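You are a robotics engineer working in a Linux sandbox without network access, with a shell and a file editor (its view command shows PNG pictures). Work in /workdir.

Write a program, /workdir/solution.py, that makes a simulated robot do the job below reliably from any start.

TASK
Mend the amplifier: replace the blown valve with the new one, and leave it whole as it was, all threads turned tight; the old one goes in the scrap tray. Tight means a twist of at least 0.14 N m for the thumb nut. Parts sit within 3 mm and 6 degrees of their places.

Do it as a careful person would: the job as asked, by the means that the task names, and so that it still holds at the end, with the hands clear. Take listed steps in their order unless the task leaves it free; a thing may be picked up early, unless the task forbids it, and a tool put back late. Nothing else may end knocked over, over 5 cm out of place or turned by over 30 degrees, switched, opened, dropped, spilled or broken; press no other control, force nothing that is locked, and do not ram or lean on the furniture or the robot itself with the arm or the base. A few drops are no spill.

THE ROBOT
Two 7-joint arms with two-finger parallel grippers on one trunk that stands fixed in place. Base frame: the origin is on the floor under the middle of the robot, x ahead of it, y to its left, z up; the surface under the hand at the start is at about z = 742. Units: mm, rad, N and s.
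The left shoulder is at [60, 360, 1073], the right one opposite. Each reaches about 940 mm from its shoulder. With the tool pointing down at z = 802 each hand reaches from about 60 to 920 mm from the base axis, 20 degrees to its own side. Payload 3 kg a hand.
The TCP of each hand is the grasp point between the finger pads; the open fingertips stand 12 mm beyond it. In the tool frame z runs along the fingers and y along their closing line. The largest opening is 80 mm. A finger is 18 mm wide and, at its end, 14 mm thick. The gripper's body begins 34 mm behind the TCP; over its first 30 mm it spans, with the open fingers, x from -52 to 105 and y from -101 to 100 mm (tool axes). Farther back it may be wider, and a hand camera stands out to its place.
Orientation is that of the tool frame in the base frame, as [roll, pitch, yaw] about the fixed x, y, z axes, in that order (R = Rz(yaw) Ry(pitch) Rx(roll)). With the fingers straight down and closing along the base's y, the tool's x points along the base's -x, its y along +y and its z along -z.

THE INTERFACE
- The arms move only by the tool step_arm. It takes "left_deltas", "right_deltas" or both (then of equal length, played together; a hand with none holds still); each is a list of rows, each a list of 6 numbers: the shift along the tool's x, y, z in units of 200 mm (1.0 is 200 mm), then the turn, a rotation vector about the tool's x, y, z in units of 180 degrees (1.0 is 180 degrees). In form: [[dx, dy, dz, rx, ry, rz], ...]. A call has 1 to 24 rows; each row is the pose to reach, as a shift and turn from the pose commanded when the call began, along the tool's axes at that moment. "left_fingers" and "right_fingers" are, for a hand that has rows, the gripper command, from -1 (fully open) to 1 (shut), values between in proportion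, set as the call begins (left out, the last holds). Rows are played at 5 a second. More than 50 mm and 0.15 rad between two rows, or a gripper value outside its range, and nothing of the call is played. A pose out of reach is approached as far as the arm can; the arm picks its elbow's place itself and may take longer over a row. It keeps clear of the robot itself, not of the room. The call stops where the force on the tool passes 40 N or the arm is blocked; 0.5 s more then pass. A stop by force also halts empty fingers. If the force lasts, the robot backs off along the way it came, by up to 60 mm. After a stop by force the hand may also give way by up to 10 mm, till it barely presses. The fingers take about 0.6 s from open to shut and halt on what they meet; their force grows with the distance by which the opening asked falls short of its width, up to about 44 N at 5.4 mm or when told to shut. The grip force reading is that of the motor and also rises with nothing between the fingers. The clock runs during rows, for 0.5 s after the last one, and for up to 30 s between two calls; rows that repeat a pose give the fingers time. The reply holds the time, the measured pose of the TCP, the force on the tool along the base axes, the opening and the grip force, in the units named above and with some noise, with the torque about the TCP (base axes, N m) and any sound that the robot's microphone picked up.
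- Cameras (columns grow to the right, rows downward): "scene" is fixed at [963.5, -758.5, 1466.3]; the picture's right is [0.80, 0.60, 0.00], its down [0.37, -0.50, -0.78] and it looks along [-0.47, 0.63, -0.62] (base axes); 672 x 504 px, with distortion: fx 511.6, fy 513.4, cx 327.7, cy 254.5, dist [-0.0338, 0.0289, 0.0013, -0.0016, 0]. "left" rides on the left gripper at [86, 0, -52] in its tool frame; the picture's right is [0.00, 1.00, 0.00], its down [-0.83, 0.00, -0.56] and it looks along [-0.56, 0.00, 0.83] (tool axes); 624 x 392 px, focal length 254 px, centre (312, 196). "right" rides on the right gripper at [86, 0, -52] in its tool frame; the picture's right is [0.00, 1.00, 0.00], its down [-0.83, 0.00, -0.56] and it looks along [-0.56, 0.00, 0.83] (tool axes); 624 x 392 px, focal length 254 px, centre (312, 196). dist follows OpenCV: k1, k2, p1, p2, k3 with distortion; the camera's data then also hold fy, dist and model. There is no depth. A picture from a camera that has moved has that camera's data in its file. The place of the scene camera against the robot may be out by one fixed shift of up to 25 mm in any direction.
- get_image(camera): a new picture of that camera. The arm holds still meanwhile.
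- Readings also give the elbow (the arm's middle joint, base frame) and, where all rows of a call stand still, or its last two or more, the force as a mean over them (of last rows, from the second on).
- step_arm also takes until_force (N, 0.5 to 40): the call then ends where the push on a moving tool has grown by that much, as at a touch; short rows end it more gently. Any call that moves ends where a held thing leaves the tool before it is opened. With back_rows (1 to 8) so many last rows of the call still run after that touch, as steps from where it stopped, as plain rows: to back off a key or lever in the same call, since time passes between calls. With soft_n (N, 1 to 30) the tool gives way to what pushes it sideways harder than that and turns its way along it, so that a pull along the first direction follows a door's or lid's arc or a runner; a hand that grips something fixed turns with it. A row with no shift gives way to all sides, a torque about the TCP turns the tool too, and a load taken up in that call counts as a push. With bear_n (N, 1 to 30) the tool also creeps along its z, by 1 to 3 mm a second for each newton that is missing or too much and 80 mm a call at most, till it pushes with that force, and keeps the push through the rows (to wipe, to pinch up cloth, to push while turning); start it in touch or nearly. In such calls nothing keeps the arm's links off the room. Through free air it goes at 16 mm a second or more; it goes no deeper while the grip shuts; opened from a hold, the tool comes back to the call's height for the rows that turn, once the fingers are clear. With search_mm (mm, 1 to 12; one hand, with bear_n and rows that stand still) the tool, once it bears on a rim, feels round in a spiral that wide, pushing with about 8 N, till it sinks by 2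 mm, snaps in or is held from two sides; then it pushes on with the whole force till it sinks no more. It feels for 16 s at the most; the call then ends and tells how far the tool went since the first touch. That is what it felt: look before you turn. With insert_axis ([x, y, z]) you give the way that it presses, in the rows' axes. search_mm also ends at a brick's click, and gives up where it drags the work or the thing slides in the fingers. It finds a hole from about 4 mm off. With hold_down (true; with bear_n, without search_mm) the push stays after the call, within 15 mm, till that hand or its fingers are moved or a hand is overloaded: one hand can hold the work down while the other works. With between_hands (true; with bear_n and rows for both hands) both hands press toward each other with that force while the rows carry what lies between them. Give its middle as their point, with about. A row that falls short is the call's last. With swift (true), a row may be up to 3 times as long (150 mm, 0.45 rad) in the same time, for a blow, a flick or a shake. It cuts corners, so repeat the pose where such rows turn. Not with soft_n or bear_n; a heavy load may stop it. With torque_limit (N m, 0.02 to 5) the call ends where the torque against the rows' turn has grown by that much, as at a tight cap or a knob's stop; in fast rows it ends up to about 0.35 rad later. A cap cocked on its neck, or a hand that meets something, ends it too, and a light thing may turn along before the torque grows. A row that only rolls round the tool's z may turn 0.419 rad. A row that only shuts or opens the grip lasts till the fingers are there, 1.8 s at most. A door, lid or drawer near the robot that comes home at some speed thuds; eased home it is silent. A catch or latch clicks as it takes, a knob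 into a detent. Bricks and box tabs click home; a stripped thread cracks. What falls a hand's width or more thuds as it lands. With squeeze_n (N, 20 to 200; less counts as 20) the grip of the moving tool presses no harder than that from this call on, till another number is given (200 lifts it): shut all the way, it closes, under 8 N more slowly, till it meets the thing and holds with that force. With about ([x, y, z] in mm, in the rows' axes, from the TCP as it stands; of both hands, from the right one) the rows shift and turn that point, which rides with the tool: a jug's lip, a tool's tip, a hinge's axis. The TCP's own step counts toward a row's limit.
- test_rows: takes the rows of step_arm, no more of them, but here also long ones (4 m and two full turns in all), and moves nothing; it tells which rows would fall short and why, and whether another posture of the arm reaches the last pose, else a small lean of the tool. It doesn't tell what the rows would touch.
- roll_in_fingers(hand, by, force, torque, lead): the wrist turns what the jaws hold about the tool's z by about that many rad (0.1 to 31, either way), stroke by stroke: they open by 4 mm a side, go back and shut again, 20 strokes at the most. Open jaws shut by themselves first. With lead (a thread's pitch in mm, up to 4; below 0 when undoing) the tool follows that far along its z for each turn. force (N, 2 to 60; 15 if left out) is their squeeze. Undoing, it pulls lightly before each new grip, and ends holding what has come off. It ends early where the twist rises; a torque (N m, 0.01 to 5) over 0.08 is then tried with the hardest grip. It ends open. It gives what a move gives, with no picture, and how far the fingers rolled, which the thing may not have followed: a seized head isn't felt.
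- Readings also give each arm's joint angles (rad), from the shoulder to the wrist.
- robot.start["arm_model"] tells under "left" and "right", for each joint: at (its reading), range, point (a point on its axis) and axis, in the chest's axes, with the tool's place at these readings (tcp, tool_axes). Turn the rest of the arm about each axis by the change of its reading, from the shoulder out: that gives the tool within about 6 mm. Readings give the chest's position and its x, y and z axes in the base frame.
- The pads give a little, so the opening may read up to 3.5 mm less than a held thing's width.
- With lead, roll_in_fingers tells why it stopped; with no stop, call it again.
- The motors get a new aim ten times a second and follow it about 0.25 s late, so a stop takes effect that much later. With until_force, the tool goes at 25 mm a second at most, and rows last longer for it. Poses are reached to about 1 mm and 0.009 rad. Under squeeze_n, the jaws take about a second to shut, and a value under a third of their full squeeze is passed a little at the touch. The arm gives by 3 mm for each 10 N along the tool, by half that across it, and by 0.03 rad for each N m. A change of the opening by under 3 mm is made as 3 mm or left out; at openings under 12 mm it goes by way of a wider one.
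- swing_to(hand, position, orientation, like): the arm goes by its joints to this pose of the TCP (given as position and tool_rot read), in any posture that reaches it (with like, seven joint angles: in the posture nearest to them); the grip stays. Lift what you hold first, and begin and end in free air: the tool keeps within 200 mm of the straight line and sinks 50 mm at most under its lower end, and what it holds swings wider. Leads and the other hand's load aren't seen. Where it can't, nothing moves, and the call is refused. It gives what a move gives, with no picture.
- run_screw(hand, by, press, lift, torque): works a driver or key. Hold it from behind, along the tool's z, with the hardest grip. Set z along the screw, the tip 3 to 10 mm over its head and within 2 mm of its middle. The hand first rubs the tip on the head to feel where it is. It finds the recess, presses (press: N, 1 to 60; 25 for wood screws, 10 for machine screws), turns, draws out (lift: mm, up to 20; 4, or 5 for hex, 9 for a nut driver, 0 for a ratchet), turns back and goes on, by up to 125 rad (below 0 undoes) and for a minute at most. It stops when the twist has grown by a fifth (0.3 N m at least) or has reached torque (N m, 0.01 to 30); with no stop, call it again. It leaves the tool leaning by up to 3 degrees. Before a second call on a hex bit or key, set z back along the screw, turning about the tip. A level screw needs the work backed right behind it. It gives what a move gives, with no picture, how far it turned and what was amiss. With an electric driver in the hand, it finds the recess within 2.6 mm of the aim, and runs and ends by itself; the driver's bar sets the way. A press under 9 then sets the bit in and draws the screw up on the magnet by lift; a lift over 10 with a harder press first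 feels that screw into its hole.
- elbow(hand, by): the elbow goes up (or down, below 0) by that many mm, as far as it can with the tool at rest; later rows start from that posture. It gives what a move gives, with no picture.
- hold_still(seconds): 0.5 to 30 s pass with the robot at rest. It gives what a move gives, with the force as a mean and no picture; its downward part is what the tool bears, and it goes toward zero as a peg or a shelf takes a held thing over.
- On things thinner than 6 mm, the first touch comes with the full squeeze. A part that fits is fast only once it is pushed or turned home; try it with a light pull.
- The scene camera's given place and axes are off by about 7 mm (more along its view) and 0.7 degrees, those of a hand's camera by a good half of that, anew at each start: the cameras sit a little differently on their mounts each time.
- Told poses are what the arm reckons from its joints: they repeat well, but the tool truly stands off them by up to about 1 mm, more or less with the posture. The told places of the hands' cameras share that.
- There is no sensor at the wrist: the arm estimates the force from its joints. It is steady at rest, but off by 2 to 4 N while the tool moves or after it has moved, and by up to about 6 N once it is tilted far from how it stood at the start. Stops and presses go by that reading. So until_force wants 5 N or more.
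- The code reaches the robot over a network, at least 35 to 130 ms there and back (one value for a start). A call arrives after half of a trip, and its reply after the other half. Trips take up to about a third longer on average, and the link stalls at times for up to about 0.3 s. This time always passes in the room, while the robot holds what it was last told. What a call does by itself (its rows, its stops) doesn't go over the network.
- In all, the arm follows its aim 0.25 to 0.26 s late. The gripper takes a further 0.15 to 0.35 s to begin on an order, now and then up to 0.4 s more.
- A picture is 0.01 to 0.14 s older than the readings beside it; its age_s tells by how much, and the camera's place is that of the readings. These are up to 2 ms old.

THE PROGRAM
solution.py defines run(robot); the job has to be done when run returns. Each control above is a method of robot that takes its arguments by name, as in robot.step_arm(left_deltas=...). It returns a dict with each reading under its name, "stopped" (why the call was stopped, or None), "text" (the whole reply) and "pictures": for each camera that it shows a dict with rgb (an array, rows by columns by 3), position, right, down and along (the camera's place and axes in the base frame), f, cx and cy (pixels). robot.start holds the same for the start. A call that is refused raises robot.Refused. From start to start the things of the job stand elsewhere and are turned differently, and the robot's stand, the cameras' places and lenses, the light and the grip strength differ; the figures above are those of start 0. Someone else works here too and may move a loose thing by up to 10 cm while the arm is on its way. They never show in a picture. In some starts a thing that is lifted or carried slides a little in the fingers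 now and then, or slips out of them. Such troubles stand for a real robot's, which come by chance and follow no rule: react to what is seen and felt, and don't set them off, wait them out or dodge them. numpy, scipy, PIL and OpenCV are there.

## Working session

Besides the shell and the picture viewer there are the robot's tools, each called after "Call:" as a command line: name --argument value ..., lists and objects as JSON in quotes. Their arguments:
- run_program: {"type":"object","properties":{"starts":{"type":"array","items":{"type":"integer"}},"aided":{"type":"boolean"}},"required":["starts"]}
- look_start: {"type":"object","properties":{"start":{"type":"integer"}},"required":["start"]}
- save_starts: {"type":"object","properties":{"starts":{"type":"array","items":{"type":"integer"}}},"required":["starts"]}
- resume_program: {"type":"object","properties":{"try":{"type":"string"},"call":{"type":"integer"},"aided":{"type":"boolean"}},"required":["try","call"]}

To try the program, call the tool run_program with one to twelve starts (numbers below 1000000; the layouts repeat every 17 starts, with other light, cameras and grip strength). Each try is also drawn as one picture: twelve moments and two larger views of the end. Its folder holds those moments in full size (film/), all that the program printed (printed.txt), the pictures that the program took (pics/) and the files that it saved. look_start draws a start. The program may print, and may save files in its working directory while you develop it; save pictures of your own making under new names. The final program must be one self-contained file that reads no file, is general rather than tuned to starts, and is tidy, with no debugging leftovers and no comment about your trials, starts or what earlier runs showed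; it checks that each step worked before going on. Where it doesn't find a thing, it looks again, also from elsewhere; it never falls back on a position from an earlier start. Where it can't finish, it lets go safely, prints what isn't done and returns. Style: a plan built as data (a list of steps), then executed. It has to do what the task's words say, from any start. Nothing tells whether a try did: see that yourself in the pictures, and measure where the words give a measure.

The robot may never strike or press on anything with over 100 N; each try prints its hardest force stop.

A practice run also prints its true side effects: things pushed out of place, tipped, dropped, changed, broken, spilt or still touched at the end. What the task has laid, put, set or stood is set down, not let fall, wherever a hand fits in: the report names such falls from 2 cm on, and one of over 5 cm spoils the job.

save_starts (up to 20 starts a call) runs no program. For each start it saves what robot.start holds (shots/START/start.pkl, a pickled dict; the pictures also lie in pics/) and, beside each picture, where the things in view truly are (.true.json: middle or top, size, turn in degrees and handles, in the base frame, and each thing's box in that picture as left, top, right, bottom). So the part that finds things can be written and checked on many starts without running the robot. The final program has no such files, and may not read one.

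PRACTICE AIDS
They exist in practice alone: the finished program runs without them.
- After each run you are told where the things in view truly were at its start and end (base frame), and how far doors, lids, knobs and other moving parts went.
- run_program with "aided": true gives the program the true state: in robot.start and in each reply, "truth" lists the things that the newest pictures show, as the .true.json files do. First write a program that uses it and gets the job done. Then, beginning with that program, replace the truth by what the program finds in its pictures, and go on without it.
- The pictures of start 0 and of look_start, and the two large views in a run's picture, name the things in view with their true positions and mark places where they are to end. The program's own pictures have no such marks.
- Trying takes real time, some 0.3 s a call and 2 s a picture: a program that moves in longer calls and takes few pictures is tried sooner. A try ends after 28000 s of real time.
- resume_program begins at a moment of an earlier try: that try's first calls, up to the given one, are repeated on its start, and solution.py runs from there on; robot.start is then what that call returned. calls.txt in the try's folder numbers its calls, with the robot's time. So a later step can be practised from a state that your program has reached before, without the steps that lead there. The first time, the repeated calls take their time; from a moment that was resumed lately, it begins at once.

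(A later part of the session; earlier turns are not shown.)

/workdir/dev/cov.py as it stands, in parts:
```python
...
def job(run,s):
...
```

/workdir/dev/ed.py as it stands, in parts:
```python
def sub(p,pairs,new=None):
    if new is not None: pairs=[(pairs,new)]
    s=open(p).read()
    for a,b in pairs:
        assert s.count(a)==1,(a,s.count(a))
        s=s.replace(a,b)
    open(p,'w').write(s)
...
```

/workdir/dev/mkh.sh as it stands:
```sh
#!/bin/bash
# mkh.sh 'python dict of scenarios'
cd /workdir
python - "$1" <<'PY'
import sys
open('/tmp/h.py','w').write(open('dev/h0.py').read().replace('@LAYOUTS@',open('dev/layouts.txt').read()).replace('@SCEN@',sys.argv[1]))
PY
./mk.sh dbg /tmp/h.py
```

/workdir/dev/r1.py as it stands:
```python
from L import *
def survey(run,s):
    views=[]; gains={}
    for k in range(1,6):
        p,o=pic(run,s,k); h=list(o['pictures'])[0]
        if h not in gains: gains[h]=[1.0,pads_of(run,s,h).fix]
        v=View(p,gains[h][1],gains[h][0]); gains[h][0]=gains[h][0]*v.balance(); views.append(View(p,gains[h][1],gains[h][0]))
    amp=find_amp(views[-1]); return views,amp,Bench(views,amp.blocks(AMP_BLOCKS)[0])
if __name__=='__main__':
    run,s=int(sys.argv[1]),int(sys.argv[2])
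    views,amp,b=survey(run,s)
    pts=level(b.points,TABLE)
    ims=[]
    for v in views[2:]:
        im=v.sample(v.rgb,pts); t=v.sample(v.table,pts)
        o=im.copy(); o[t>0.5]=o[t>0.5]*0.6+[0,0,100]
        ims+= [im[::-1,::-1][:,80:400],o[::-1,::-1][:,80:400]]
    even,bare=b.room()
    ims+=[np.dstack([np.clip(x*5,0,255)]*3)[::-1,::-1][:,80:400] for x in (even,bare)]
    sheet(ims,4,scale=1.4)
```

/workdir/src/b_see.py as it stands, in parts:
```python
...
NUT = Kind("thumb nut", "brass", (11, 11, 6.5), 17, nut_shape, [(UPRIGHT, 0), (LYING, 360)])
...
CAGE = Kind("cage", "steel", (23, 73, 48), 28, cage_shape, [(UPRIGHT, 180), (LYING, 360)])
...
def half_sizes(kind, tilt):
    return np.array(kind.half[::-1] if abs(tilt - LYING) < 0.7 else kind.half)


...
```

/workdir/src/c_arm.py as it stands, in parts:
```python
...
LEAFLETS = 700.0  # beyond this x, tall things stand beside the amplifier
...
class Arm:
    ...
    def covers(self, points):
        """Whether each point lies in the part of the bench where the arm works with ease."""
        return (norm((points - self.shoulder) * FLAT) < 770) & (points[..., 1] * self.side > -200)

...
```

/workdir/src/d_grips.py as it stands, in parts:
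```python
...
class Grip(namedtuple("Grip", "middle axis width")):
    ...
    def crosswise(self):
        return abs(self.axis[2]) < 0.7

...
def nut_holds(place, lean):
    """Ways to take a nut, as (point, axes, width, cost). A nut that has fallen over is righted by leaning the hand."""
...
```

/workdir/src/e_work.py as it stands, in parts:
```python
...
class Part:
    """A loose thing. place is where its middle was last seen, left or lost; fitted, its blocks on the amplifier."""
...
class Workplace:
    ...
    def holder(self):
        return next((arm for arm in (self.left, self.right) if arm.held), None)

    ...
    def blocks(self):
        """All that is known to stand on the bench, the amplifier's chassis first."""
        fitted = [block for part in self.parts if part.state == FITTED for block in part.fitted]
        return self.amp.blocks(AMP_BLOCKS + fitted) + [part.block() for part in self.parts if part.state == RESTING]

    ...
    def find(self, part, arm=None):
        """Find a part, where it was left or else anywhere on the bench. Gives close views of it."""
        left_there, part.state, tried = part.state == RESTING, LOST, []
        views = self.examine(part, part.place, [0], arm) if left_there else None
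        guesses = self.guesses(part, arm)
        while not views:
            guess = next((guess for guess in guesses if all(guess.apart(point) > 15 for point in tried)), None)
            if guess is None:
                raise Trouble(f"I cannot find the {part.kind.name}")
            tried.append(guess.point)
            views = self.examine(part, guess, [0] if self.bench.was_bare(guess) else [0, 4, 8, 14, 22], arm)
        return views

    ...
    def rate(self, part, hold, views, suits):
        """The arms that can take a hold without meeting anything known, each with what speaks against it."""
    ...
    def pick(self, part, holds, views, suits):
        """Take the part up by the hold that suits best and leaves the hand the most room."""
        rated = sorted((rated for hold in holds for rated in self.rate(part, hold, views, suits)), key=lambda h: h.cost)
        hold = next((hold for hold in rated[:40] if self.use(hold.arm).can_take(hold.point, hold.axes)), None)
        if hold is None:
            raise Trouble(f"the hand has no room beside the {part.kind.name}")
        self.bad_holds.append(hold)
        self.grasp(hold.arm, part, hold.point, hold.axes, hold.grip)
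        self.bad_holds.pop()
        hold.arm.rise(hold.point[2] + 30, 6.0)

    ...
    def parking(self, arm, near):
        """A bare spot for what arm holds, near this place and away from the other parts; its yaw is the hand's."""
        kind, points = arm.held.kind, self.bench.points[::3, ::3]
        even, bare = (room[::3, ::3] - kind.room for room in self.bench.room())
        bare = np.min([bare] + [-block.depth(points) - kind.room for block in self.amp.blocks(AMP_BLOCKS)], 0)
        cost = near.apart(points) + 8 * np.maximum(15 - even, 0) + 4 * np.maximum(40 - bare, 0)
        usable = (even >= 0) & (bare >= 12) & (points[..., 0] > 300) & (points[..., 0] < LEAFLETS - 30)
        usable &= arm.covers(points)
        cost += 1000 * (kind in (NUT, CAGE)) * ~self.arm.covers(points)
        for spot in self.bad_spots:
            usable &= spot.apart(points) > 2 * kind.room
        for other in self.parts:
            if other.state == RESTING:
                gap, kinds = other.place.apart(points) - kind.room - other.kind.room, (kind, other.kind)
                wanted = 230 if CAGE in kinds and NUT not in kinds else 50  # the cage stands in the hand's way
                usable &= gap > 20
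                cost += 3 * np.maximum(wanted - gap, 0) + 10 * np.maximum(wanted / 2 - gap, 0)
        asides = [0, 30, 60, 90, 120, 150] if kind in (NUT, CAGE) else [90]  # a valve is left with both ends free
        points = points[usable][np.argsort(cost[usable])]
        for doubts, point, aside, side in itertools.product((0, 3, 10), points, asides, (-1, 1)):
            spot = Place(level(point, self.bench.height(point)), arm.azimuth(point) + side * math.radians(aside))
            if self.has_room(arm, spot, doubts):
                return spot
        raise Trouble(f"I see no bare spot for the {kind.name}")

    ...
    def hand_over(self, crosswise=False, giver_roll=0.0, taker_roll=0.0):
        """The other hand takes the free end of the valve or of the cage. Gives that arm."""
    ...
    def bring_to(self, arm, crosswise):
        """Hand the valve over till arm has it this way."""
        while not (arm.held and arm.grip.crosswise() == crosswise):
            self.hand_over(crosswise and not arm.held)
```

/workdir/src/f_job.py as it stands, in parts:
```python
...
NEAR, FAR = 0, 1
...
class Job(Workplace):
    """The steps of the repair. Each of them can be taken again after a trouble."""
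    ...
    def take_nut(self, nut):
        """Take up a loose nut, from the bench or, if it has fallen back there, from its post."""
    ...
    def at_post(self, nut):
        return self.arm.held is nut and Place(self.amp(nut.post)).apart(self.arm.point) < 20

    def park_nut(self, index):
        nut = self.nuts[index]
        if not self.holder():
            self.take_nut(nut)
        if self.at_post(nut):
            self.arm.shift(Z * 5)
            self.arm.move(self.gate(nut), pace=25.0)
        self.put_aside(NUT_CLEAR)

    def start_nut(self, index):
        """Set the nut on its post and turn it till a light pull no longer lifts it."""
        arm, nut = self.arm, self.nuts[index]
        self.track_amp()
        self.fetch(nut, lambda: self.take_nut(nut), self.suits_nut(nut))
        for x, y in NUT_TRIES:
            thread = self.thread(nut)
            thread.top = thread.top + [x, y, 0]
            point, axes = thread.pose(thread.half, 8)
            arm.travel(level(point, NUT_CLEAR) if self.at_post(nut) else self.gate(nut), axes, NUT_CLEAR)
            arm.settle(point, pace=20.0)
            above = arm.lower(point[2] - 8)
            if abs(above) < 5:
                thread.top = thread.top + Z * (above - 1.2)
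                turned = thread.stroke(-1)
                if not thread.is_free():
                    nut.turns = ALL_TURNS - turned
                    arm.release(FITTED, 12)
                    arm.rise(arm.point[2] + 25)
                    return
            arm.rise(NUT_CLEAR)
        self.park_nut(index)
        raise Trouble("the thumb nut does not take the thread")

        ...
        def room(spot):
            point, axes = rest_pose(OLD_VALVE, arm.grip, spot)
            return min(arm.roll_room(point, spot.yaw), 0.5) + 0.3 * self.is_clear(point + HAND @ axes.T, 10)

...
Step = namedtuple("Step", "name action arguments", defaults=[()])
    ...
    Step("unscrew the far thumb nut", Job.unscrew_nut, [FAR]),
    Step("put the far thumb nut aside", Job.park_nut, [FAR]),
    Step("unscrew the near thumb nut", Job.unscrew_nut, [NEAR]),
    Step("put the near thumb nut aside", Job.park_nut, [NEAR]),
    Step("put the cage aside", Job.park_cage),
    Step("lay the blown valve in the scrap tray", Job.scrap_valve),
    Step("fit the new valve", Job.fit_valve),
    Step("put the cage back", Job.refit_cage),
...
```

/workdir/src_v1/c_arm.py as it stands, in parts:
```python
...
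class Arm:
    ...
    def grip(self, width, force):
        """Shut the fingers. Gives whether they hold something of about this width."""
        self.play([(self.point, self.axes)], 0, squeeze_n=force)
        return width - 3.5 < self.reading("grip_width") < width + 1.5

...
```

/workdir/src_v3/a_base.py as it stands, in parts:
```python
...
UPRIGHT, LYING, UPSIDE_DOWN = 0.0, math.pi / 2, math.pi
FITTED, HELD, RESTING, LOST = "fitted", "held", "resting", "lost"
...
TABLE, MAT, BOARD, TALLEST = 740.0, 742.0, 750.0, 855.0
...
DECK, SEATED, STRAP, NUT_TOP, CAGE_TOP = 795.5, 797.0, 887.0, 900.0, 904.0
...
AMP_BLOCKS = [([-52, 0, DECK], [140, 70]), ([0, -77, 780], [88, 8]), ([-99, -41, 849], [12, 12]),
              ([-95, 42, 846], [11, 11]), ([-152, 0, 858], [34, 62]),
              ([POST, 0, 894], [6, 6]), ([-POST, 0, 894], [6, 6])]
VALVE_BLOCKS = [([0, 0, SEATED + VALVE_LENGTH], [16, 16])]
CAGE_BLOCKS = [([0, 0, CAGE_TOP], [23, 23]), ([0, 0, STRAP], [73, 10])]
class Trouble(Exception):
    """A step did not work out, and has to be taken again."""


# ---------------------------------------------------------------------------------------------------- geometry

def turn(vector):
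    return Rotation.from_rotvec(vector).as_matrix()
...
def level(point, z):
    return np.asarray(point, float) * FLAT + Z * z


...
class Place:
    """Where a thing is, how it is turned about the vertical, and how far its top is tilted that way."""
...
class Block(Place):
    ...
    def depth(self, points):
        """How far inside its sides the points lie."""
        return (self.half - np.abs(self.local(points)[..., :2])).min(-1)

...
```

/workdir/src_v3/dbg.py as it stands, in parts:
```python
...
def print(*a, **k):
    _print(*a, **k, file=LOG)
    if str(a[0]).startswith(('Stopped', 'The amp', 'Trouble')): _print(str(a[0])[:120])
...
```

```bash
cd /workdir; cat dev/cov.py; cat dev/ed.py; cat dev/lg.sh
```

```text
from r1 import *
from multiprocessing import Pool
def job(run,s):
    views,amp,b=survey(run,s)
    st=pickle.load(open(rd(run,s)+'/start.pkl','rb'))
    j=Job.__new__(Job); j.bench,j.amp=b,amp; j.bad_holds=[]; j.bad_spots=[]
    for n in('left','right'):
        a=Arm.__new__(Arm); m=st['arm_model'][n]; a.name=n; a.side=1 if n=='left' else -1
        a.shoulder=np.array(st['chest position'])+np.array(m['point'][1])@np.array(st['chest axes']); a.roll_range=m['range'][6]; setattr(j,n,a)
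    j.parts=[Part(CAGE,FITTED,CAGE_BLOCKS),Part(OLD_VALVE,FITTED,VALVE_BLOCKS)]
    j.doubts=lambda *a:0
    return j
def cell(a):
    x,y,tilt=a; rng=np.random.default_rng(int(x*1000+y+1e6))
    p=J.amp([x,y,0]); fl=J.amp.blocks(AMP_BLOCKS+VALVE_BLOCKS+CAGE_BLOCKS[:1])
    f=float(np.max([np.where(b.depth(p)>0,b.point[2],0) for b in fl]+[TABLE]))
    if f>DECK or any(b.depth(p)>-10 and b.point[2]>f+1 for b in fl) or not J.bench.before_leaflets(level(p,f+10)): return 0.5
    part=Part(NUT); part.place=Place(level(p,f+half_sizes(NUT,tilt)[2]),rng.uniform(0,6.28),tilt)
    for h in nut_holds(part.place,0.0):
        for r in J.rate(part,h,[],lambda *a:True): return 1
    return 0
if __name__=='__main__':
    ims=[]
    for s in sys.argv[2:]:
        J=job(int(sys.argv[1]),int(s))
        xs,ys=np.arange(-220,201,10),np.arange(-160,161,10)
        for tilt in (UPRIGHT,LYING):
            with Pool(os.cpu_count()) as P: r=np.array(P.map(cell,[(x,y,tilt) for y in ys[::-1] for x in xs],16)).reshape(len(ys),-1)
            print(s,tilt,(r==1).sum()/(r!=.5).sum())
            im=np.where(r[...,None]==1,[0,160,0],np.where(r[...,None]==0,[220,0,0],[128,128,128])).astype(np.uint8)
            im=cv2.resize(im,None,fx=10,fy=10,interpolation=cv2.INTER_NEAREST)
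            cv2.rectangle(im,(220-192+5,160-70+5),(220+88+5,160+70+5),(255,255,255),1); ims.append(im)
    sheet(ims,4,scale=1)
def sub(p,pairs,new=None):
    if new is not None: pairs=[(pairs,new)]
    s=open(p).read()
    for a,b in pairs:
        assert s.count(a)==1,(a,s.count(a))
        s=s.replace(a,b)
    open(p,'w').write(s)
def between(p,a,b,new):
    s=open(p).read(); i=s.index(a); j=s.index(b,i+1) if b else len(s)
    open(p,'w').write(s[:i]+new+s[j:])
#!/bin/bash
# lg.sh RUN pattern : grep the logs of a run
for d in $(ls -d /workdir/runs/$1_start* | sort -V); do echo "== $(basename $d)"; grep -E "$2" $d/log.txt | sed -e 's/ cage \[.*//' | cut -c1-${3:-210}; done
```

```bash
cd /workdir; cat src/dbg.py src/dbg_watch.py; cat dev/L.py; ls runs | tail -40
```

```text
# ---------------------------------------------------------------- development logging only
import pickle, traceback, base64, zlib, functools
np.set_printoptions(precision=1, suppress=True, linewidth=220)
LOG = open('log.txt', 'w', buffering=1)
_print = print
def print(*a, **k):
    _print(*a, **k, file=LOG)
    if str(a[0]).startswith(('Stopped', 'The amp', 'Trouble')): _print(str(a[0])[:120])
class Spy:
    def __init__(s, robot):
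        s.r, s.start, s.Refused, s.calls, s.pics, s.truth, s.clock = robot, robot.start, robot.Refused, 0, 0, {}, 0
        s.elbow = -99; s.seen = set(); s.note(robot.start)
    def once(s, key):
        new = key is not None and key not in s.seen; s.seen.add(key); return new
    def note(s, o):
        for name in {t['name'] for t in o.get('truth', [])}:
            s.truth[name] = [t for t in o['truth'] if t['name'] == name and 'centre' in t]
        s.fresh = {t['name'] for t in o.get('truth', [])}
    def __getattr__(s, name):
        f = getattr(s.r, name)
        def call(**k):
            o = f(**k); s.calls += 1
            if name == 'test_rows':
                if 'every row' not in o['text']: print(f'      [{s.calls}] TEST', o['text'][:160].replace('\n', ' | '))
                return o
            s.clock = o.get('clock', s.clock)
            if name == 'swing_to': print(f'      [{s.calls}] SWING', k['hand'], o[k['hand'] + '_joint angles'], o[k['hand'] + '_position'])
            for h in ('left', 'right'):
                q, e = o.get(h + '_joint angles'), o.get(h + '_elbow')
                if q and (abs(q[2]) > 1.2 or e[2] < 1120) and s.calls > s.elbow + 25:
                    s.elbow = s.calls; print(f'      [{s.calls}] ELBOW', h, e, q, o[h + '_position'])
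            if name == 'get_image':
                s.pics += 1; s.note(o)
                pickle.dump(dict(o, pictures={c: dict(p, rgb=None) for c, p in o['pictures'].items()}), open(f'm{s.pics:03d}.pkl', 'wb'))
            for l in o['text'].split('\n'):
                if 'heard' in l: print(f'      [{s.calls}] {l}')
            if o.get('stopped') and 'as much as was asked' not in o['stopped'] and 'torque_limit' not in k: print(f'      [{s.calls}] STOP', o['stopped'][:200])
            extra = [l for l in o['text'].split('\n') if any(w in l for w in ('short', 'slid', 'slip', 'left the', 'reach'))]
            if extra and not o.get('stopped'): print(f'      [{s.calls}] NOTE', ' | '.join(extra)[:300])
            return o
        return call
def TT(name, near=None):
    ts = SPY.truth.get(name, [])
    if near is not None and ts: ts = [min(ts, key=lambda t: norm(np.array(t['centre']) - near))]
    return [(t['centre'], t['yaw'], t['tilt']) for t in ts] if name in SPY.fresh else '-'
def fmt(v):
    if isinstance(v, Place): return f'<{v.point} {math.degrees(v.yaw):.1f}' + (f' t{math.degrees(v.tilt):.0f}>' if v.tilt else '>')
    if isinstance(v, (tuple, list)): return '(' + ', '.join(fmt(x) for x in v) + ')'
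    if isinstance(v, (float, np.floating)): return f'{v:.2f}'
    if isinstance(v, Stripe): return f'<stripe sc {v.score:.2f} ang {math.degrees(v.angle):.0f} aside {v.aside:.1f} along {v.along:.1f}>'
    if isinstance(v, Arm): return v.name
    return str(v)
def watch(owner, name, say):
    f = owner[name] if isinstance(owner, dict) else getattr(owner, name)
    @functools.wraps(f)
    def g(*a, **k):
        r = f(*a, **k); t = say(r, *a, **k)
        if t: print(f'    [{SPY.calls} p{SPY.pics}] {name}: {t}')
        return r
    if isinstance(owner, dict): owner[name] = g
    else: setattr(owner, name, g)
def st(a): return f'{a.name[0]} {a.measured()[0]} d{a.measured()[0] - a.point} F{a.reading("force")} w{a.reading("grip_width")}/{a.reading("finger_force")}'
G = globals()
exec(open('/workdir/src/dbg_watch.py').read()) if False else None
#WATCH
def truth_now():
    for c in ('scene', 'left', 'right'): SPY.get_image(camera=c)
    print('      truth', {n: [(t['centre'], t['yaw'], t['tilt']) for t in SPY.truth.get(n, [])] for n in ('thumb nut', 'valve cage', 'new valve', 'blown valve', 'scrap tray')})
_run = run
def run(robot):
    global SPY
    SPY = Spy(robot); pickle.dump({k: v for k, v in robot.start.items() if k != 'pictures'}, open('start.pkl', 'wb'))
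    for i, step in enumerate(PLAN):
        def wrapped(job, *a, step=step, i=i):
            global JOB; JOB = job
            print(f'{i} {step.name} (call {SPY.calls}, pic {SPY.pics}, t {SPY.clock}) q2 {job.left.reading("joint angles")[2]} {job.right.reading("joint angles")[2]}')
            try: return step.action(job, *a)
            except Exception as e:
                print('   !!', type(e).__name__, e, '|', ' < '.join(f'{f.name}:{f.lineno}' for f in traceback.extract_tb(e.__traceback__)[::-1][:7] if f.name != 'g'))
                for arm in (job.left, job.right): print('     ', st(arm), arm.reading('joint angles'))
                truth_now()
                raise
        PLAN[i] = step._replace(action=wrapped)
    _run(SPY)
    print('END', SPY.calls, SPY.pics, SPY.clock)
NAME = {'thumb nut': 'thumb nut', 'cage': 'valve cage', 'new valve': 'new valve', 'blown valve': 'blown valve', 'scrap tray': 'scrap tray'}
watch(G, 'fit_amp', lambda r, si, *a: f'{fmt(r[0])} rms {r[2]:.2f} n {[len(p) for _, p in si]} truth {TT("valve cage")}')
watch(Job, 'survey', lambda r, j: f'arm {j.arm.name} amp {fmt(j.amp)} tray {fmt(j.tray.place)} valve {fmt(j.new.place)} gap {j.bench.gap} back {j.bench.back:.0f}')
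PLAN[0] = PLAN[0]._replace(action=Job.survey)
watch(Landmarks, 'follow', lambda r, *a: f'{fmt(r)} cage {TT("valve cage")} nuts {TT("thumb nut")} new {TT("new valve")}')
watch(Workplace, 'parking', lambda r, *a: fmt(r))
watch(Workplace, 'sightings', lambda r, j, v, k: f'{k.name} {fmt(sorted(r, key=lambda f: -f[1])[:3])}' if r and SPY.pics > 5 else '')
watch(G, 'fit_loose', lambda r, v, k, p, f, *a: f'{k.name} {fmt(r)} floor {f} truth {TT(NAME[k.name], p)}' if len(v) > 1 else '')
watch(Workplace, 'examine', lambda r, j, p, g, *a: f'{p.kind.name} guess {fmt(g)} -> {fmt(p.place) if r else None}')
def share(views, tray): return [round(float(view.shows("on_red", grid(tray.point, (52, 34), 3.0, tray.yaw)).mean()), 2) for view in views]
watch(Job, 'find_tray', lambda r, j, *a: f'share {share(r, j.tray.place)} old {TT("blown valve")}')
_grasp = Workplace.grasp
def grasp(j, arm, part, point, axes, grip):
    c = [h.cost for h in j.bad_holds[-1:] if h.point is point]
    print(f'    [{SPY.calls}] grasp {arm.name} {part.kind.name} at {point} yaw {math.degrees(bearing(axes[:, 1])) - 90:.0f} z-axis {np.round(axes[:, 2] * 100)} middle {grip.middle} lean {math.degrees(grip.lean()):.0f} w {grip.width} cost {fmt(c)}')
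    return _grasp(j, arm, part, point, axes, grip)
Workplace.grasp = grasp
watch(Arm, 'can_take', lambda r, a, p, x: '' if r else f'no {a.name} {p}')
watch(Arm, 'lower', lambda r, a, *x: f'{r:.1f} {st(a)}')
watch(Arm, 'feel', lambda r, a, w, *x: f'touched {st(a)}' if r and (len(x) == 0 or x[0] != [6.0]) else '')
watch(Arm, 'take', lambda r, a, *x: st(a))
watch(Arm, 'shut', lambda r, a, w, f: '' if r else st(a))
_free = Thread.is_free
RISES = []
def is_free(t):
    arm = t.arm; z = arm.measured()[0][2]; d = z - arm.point[2]; play = arm.play; zs = []
    def spy(*a, **k):
        r = play(*a, **k); zs.append(arm.measured()[0][2]); return r
    arm.play = spy
    try: r = _free(t)
    finally: del arm.play
    RISES.append(round(float(zs[0] - z), 1))
    if r or len(RISES) == 1: print(f'    [{SPY.calls}] is_free {r} d {d:.1f} rises {RISES} {t.top} {st(arm)}')
    if r: RISES.clear()
    return r
Thread.is_free = is_free
def peek(arm, name, near=None):
    SPY.get_image(camera=arm.name); return TT(name, near)
_straighten = Job.straighten_valve
def straighten(j):
    print('    before', peek(j.arm, 'new valve'), st(j.arm), [t['centre'] for t in SPY.truth.get('valve amplifier', [])])
    _straighten(j)
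Job.straighten_valve = straighten
_tighten = Job.tighten_nut
def tighten(j, i):
    RISES.clear(); _tighten(j, i); print('    tight', peek(j.arm, 'thumb nut', j.arm.point))
Job.tighten_nut = tighten
PLAN[:] = [s._replace(action=tighten) if s.action is _tighten else s for s in PLAN]
watch(Thread, 'sweep', lambda r, t, *a, **k: f'{r} at {math.degrees(t.half - wrap(t.arm.yaw() - t.yaw)):.0f} top {t.top} T {np.array(t.arm.reading("wrist_torque")) * 100} ff {t.arm.reading("finger_force")} {peek(t.arm, "thumb nut", t.top) if r else ""}' if k else '')
watch(G, 'fit_nut', lambda r, v, p, *a: f'{fmt(r)}' if r[1] > 0.5 else '')
watch(G, 'fit_held_cage', lambda r, v, p: f'above {r[0]:.2f} turn {math.degrees(r[1]):.2f} truth {TT("valve cage")}')
watch(Stripe, '__init__', lambda r, s, v, t, a: f'{fmt(s)} off_key {math.degrees(wrap(bearing(s.direction) - JOB.amp.yaw + math.pi / 2)):.1f} truth {TT("new valve")}')
watch(Job, 'stripe_in', lambda r, *a: f'roll {math.degrees(r.roll):.1f}' if r else '')
import glob,pickle,json,sys,os,re
for f in sorted(glob.glob('/workdir/src/[a-z]_*.py')): exec(compile(open(f).read(),f,'exec'))
from ds import sheet,T
from PIL import Image
np.set_printoptions(precision=2,suppress=True,linewidth=200)
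def rd(run,s): return glob.glob(f'/workdir/runs/{int(run):03d}_start{s}')[0]
def pic(run,s,k):
    d=rd(run,s); o=pickle.load(open(f'{d}/m{k:03d}.pkl','rb')); (c,p),=o['pictures'].items()
    fs=sorted((f for f in glob.glob(d+'/pics/*.png') if not os.path.basename(f).startswith('000_')),key=lambda f:int(os.path.basename(f).split('_')[0]))
    p['rgb']=np.array(Image.open(fs[k-1]).convert('RGB')); assert c in fs[k-1]; return p,o
def npics(run,s): return len(glob.glob(rd(run,s)+'/m*.pkl'))
def show(items,cols=3,scale=.8,gam=.8):
    sheet([255*(pic(*i)[0]['rgb']/255.)**gam for i in items],cols,scale=scale,names=items)
if __name__=='__main__':
    show([tuple(int(x) for x in a.split(':')) for a in sys.argv[3:]],int(sys.argv[1]),float(sys.argv[2]))
def pads_of(run,s,h):
    d=rd(run,s); j=json.load(open(f'{d}/pics/000_{h}.json')); j={k:(np.array(v) if isinstance(v,list) else v) for k,v in j.items()}
    j['rgb']=np.array(Image.open(f'{d}/pics/000_{h}.png').convert('RGB'))
    st=pickle.load(open(d+'/start.pkl','rb')) if os.path.exists(d+'/start.pkl') else __import__('ds').start(s)
    p=np.array(st[h+'_position']); R=Rotation.from_euler('xyz',st[h+'_tool_rot']).as_matrix()
    return __import__('types').SimpleNamespace(fix=fit_pads(dict(j,position=(j['position']-p)@R,right=j['right']@R,down=j['down']@R,along=j['along']@R)))
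026_start8
027_start102
027_start103
027_start104
027_start106
027_start108
027_start110
027_start111
027_start114
027_start115
027_start118
027_start3
027_start5
028_start110
029_start1
029_start10
029_start11
029_start12
029_start13
029_start14
029_start2
029_start3
029_start5
029_start6
029_start7
029_start9
030_start10
031_start10
032_start1
032_start10
032_start11
032_start12
032_start13
032_start15
032_start2
032_start3
032_start5
032_start6
032_start7
032_start9
```

```bash
cd /workdir/dev; cat > c2.py <<'E'
from cov import *
import cov
def cell2(a):
    x,y,tilt=a; rng=np.random.default_rng(int(x*1000+y+1e6)); J=cov.J
    p=J.amp([x,y,0]); fl=J.amp.blocks(AMP_BLOCKS+VALVE_BLOCKS+CAGE_BLOCKS[:1])
    f=float(np.max([np.where(b.depth(p)>0,b.point[2],0) for b in fl]+[TABLE]))
    if f!=DECK or any(b.depth(p)>-10 and b.point[2]>f+1 for b in fl): return ' '
    part=Part(NUT); part.place=Place(level(p,f+half_sizes(NUT,tilt)[2]),rng.uniform(0,6.28),tilt)
    keep=J.parts
    for mark,parts in (('#',keep),('+',keep[1:]),('o',[])):
        J.parts=parts
        ok=any(True for h in nut_holds(part.place,0.0) for r in J.rate(part,h,[],lambda *a:True))
        if ok: break
    J.parts=keep
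    return mark if ok else 'X'
if __name__=='__main__':
    cov.J=job(32,13)
    xs,ys=np.arange(-110,91,12),np.arange(-66,67,12)
    for tilt in (UPRIGHT,LYING):
        with Pool(os.cpu_count()) as P: r=np.array(P.map(cell2,[(x,y,tilt) for y in ys[::-1] for x in xs],4)).reshape(len(ys),-1)
        print(xs); print('\n'.join(f'{y:4d} '+' '.join(row) for y,row in zip(ys[::-1],r)))
E
nproc; time python c2.py
```

```text
2
[-110  -98  -86  -74  -62  -50  -38  -26  -14   -2   10   22   34   46   58   70   82]
  66   X o o + # # # # # # # # # # # #
  54       o + + # # # # # # # # # # #
  42         o o + + + + # # # # # # #
  30       X X o o           # # # # #
  18   X X o o o +           o + + # #
   6   X X       o           + +     #
  -6   X X       o           +       #
 -18   X o X o + o           + + + # #
 -30       o o + +           # # # # #
 -42       o + # # # # # # # # # # # #
 -54       # # # # # # # # # # # # # #
 -66   # # # # # # # # # # # # # # # #
[-110  -98  -86  -74  -62  -50  -38  -26  -14   -2   10   22   34   46   58   70   82]
  66   X o o + # # # # # # # # # # # #
  54       o + + # # # # # # # # # # #
  42         o o + + + + # # # # # # #
  30       X X o o           # # # # #
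  18   X X o X o +           o + + # #
   6   X X       o           + +     #
  -6   X X       o           +       #
 -18   X o X o + o           + + + # #
 -30       o o + +           # # # # #
 -42       o + # # # # # # # # # # # #
 -54       # # # # # # # # # # # # # #
 -66   # # # # # # # # # # # # # # # #
real	0m30.772s
user	0m59.032s
sys	0m0.276s
```

```bash
cd /workdir/dev; cat > e1.py <<'E'
from ed import *
sub('../src/a_base.py','''    """A step did not work out, and has to be taken again."""
''','''    """A step did not work out, and has to be taken again."""


class OutOfReach(Trouble):
    """A loose part is hidden, or lies where the hand has no room."""
''')
sub('../src/e_work.py',[
('''raise Trouble(f"I cannot find the {part.kind.name}")''','''raise OutOfReach(f"I cannot find the {part.kind.name}")'''),
('''raise Trouble(f"the hand has no room beside''','''raise OutOfReach(f"the hand has no room beside'''),
('''        """Hand the valve over till arm has it this way."""''','''        """Hand the valve over till arm has it this way. Both hands have room only if one of them holds it end on."""'''),
('''self.hand_over(crosswise and not arm.held)''','''self.hand_over(crosswise and not arm.held and not self.holder().grip.crosswise())'''),
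('''        usable = (even >= 0) & (bare >= 12) & (points[..., 0] > 300) & (points[..., 0] < LEAFLETS - 30)
        usable &= arm.covers(points)
''','''        slack = max(kind.room - CAGE.room, 0)  # a valve is slender, and has_room checks its very outline
        usable = (even >= -slack) & (bare >= 12 - slack) & arm.covers(points)
        usable &= (points[..., 0] > 300) & (points[..., 0] < LEAFLETS - 30)
'''),
])
sub('../src/f_job.py',[
('''    def park_nut(self, index):
        nut = self.nuts[index]
        if not self.holder():
            self.take_nut(nut)
        if self.at_post(nut):
''','''    def park_nut(self, index):
        nut = self.nuts[index]
        if nut.state == RESTING:
            return
        if not self.holder():
            self.take_nut(nut)
        if self.at_post(nut):
'''),
('''    def start_nut(self, index):''','''    def park_nut_if_in_reach(self, index):
        try:
            self.park_nut(index)
        except OutOfReach as trouble:
            print(f"The fallen thumb nut has to wait till the amplifier is open: {trouble}.")

    def start_nut(self, index):'''),
('''"put the far thumb nut aside", Job.park_nut,''','''"put the far thumb nut aside", Job.park_nut_if_in_reach,'''),
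('''"put the near thumb nut aside", Job.park_nut,''','''"put the near thumb nut aside", Job.park_nut_if_in_reach,'''),
('''    Step("fit the new valve"''','''    Step("gather the far thumb nut, if it fell", Job.park_nut, [FAR]),
    Step("gather the near thumb nut, if it fell", Job.park_nut, [NEAR]),
    Step("fit the new valve"'''),
])
E
python e1.py; cd ..; head -3 runs/032_start{6,10,11,12,13}/log.txt | grep -E "SCEN|==>"; dev/mkh.sh "{6:('drop','blown valve',1,20,10),10:('lie','scrap tray',1,(0,120),10),12:('drop','thumb nut',1,8,17),13:('drop','thumb nut',1,45,17)}"
```

```text
==> runs/032_start6/log.txt <==
SCEN 6 ('drop', 'blown valve', 1, 20, 8)
==> runs/032_start10/log.txt <==
SCEN 10 ('lie', 'scrap tray', 1, (0, 120), 8)
==> runs/032_start11/log.txt <==
SCEN 11 ('drop', 'blown valve', 1, 250, 8)
==> runs/032_start12/log.txt <==
SCEN 12 ('drop', 'thumb nut', 1, 8, 4)
==> runs/032_start13/log.txt <==
SCEN 13 ('drop', 'thumb nut', 1, 45, 4)
```

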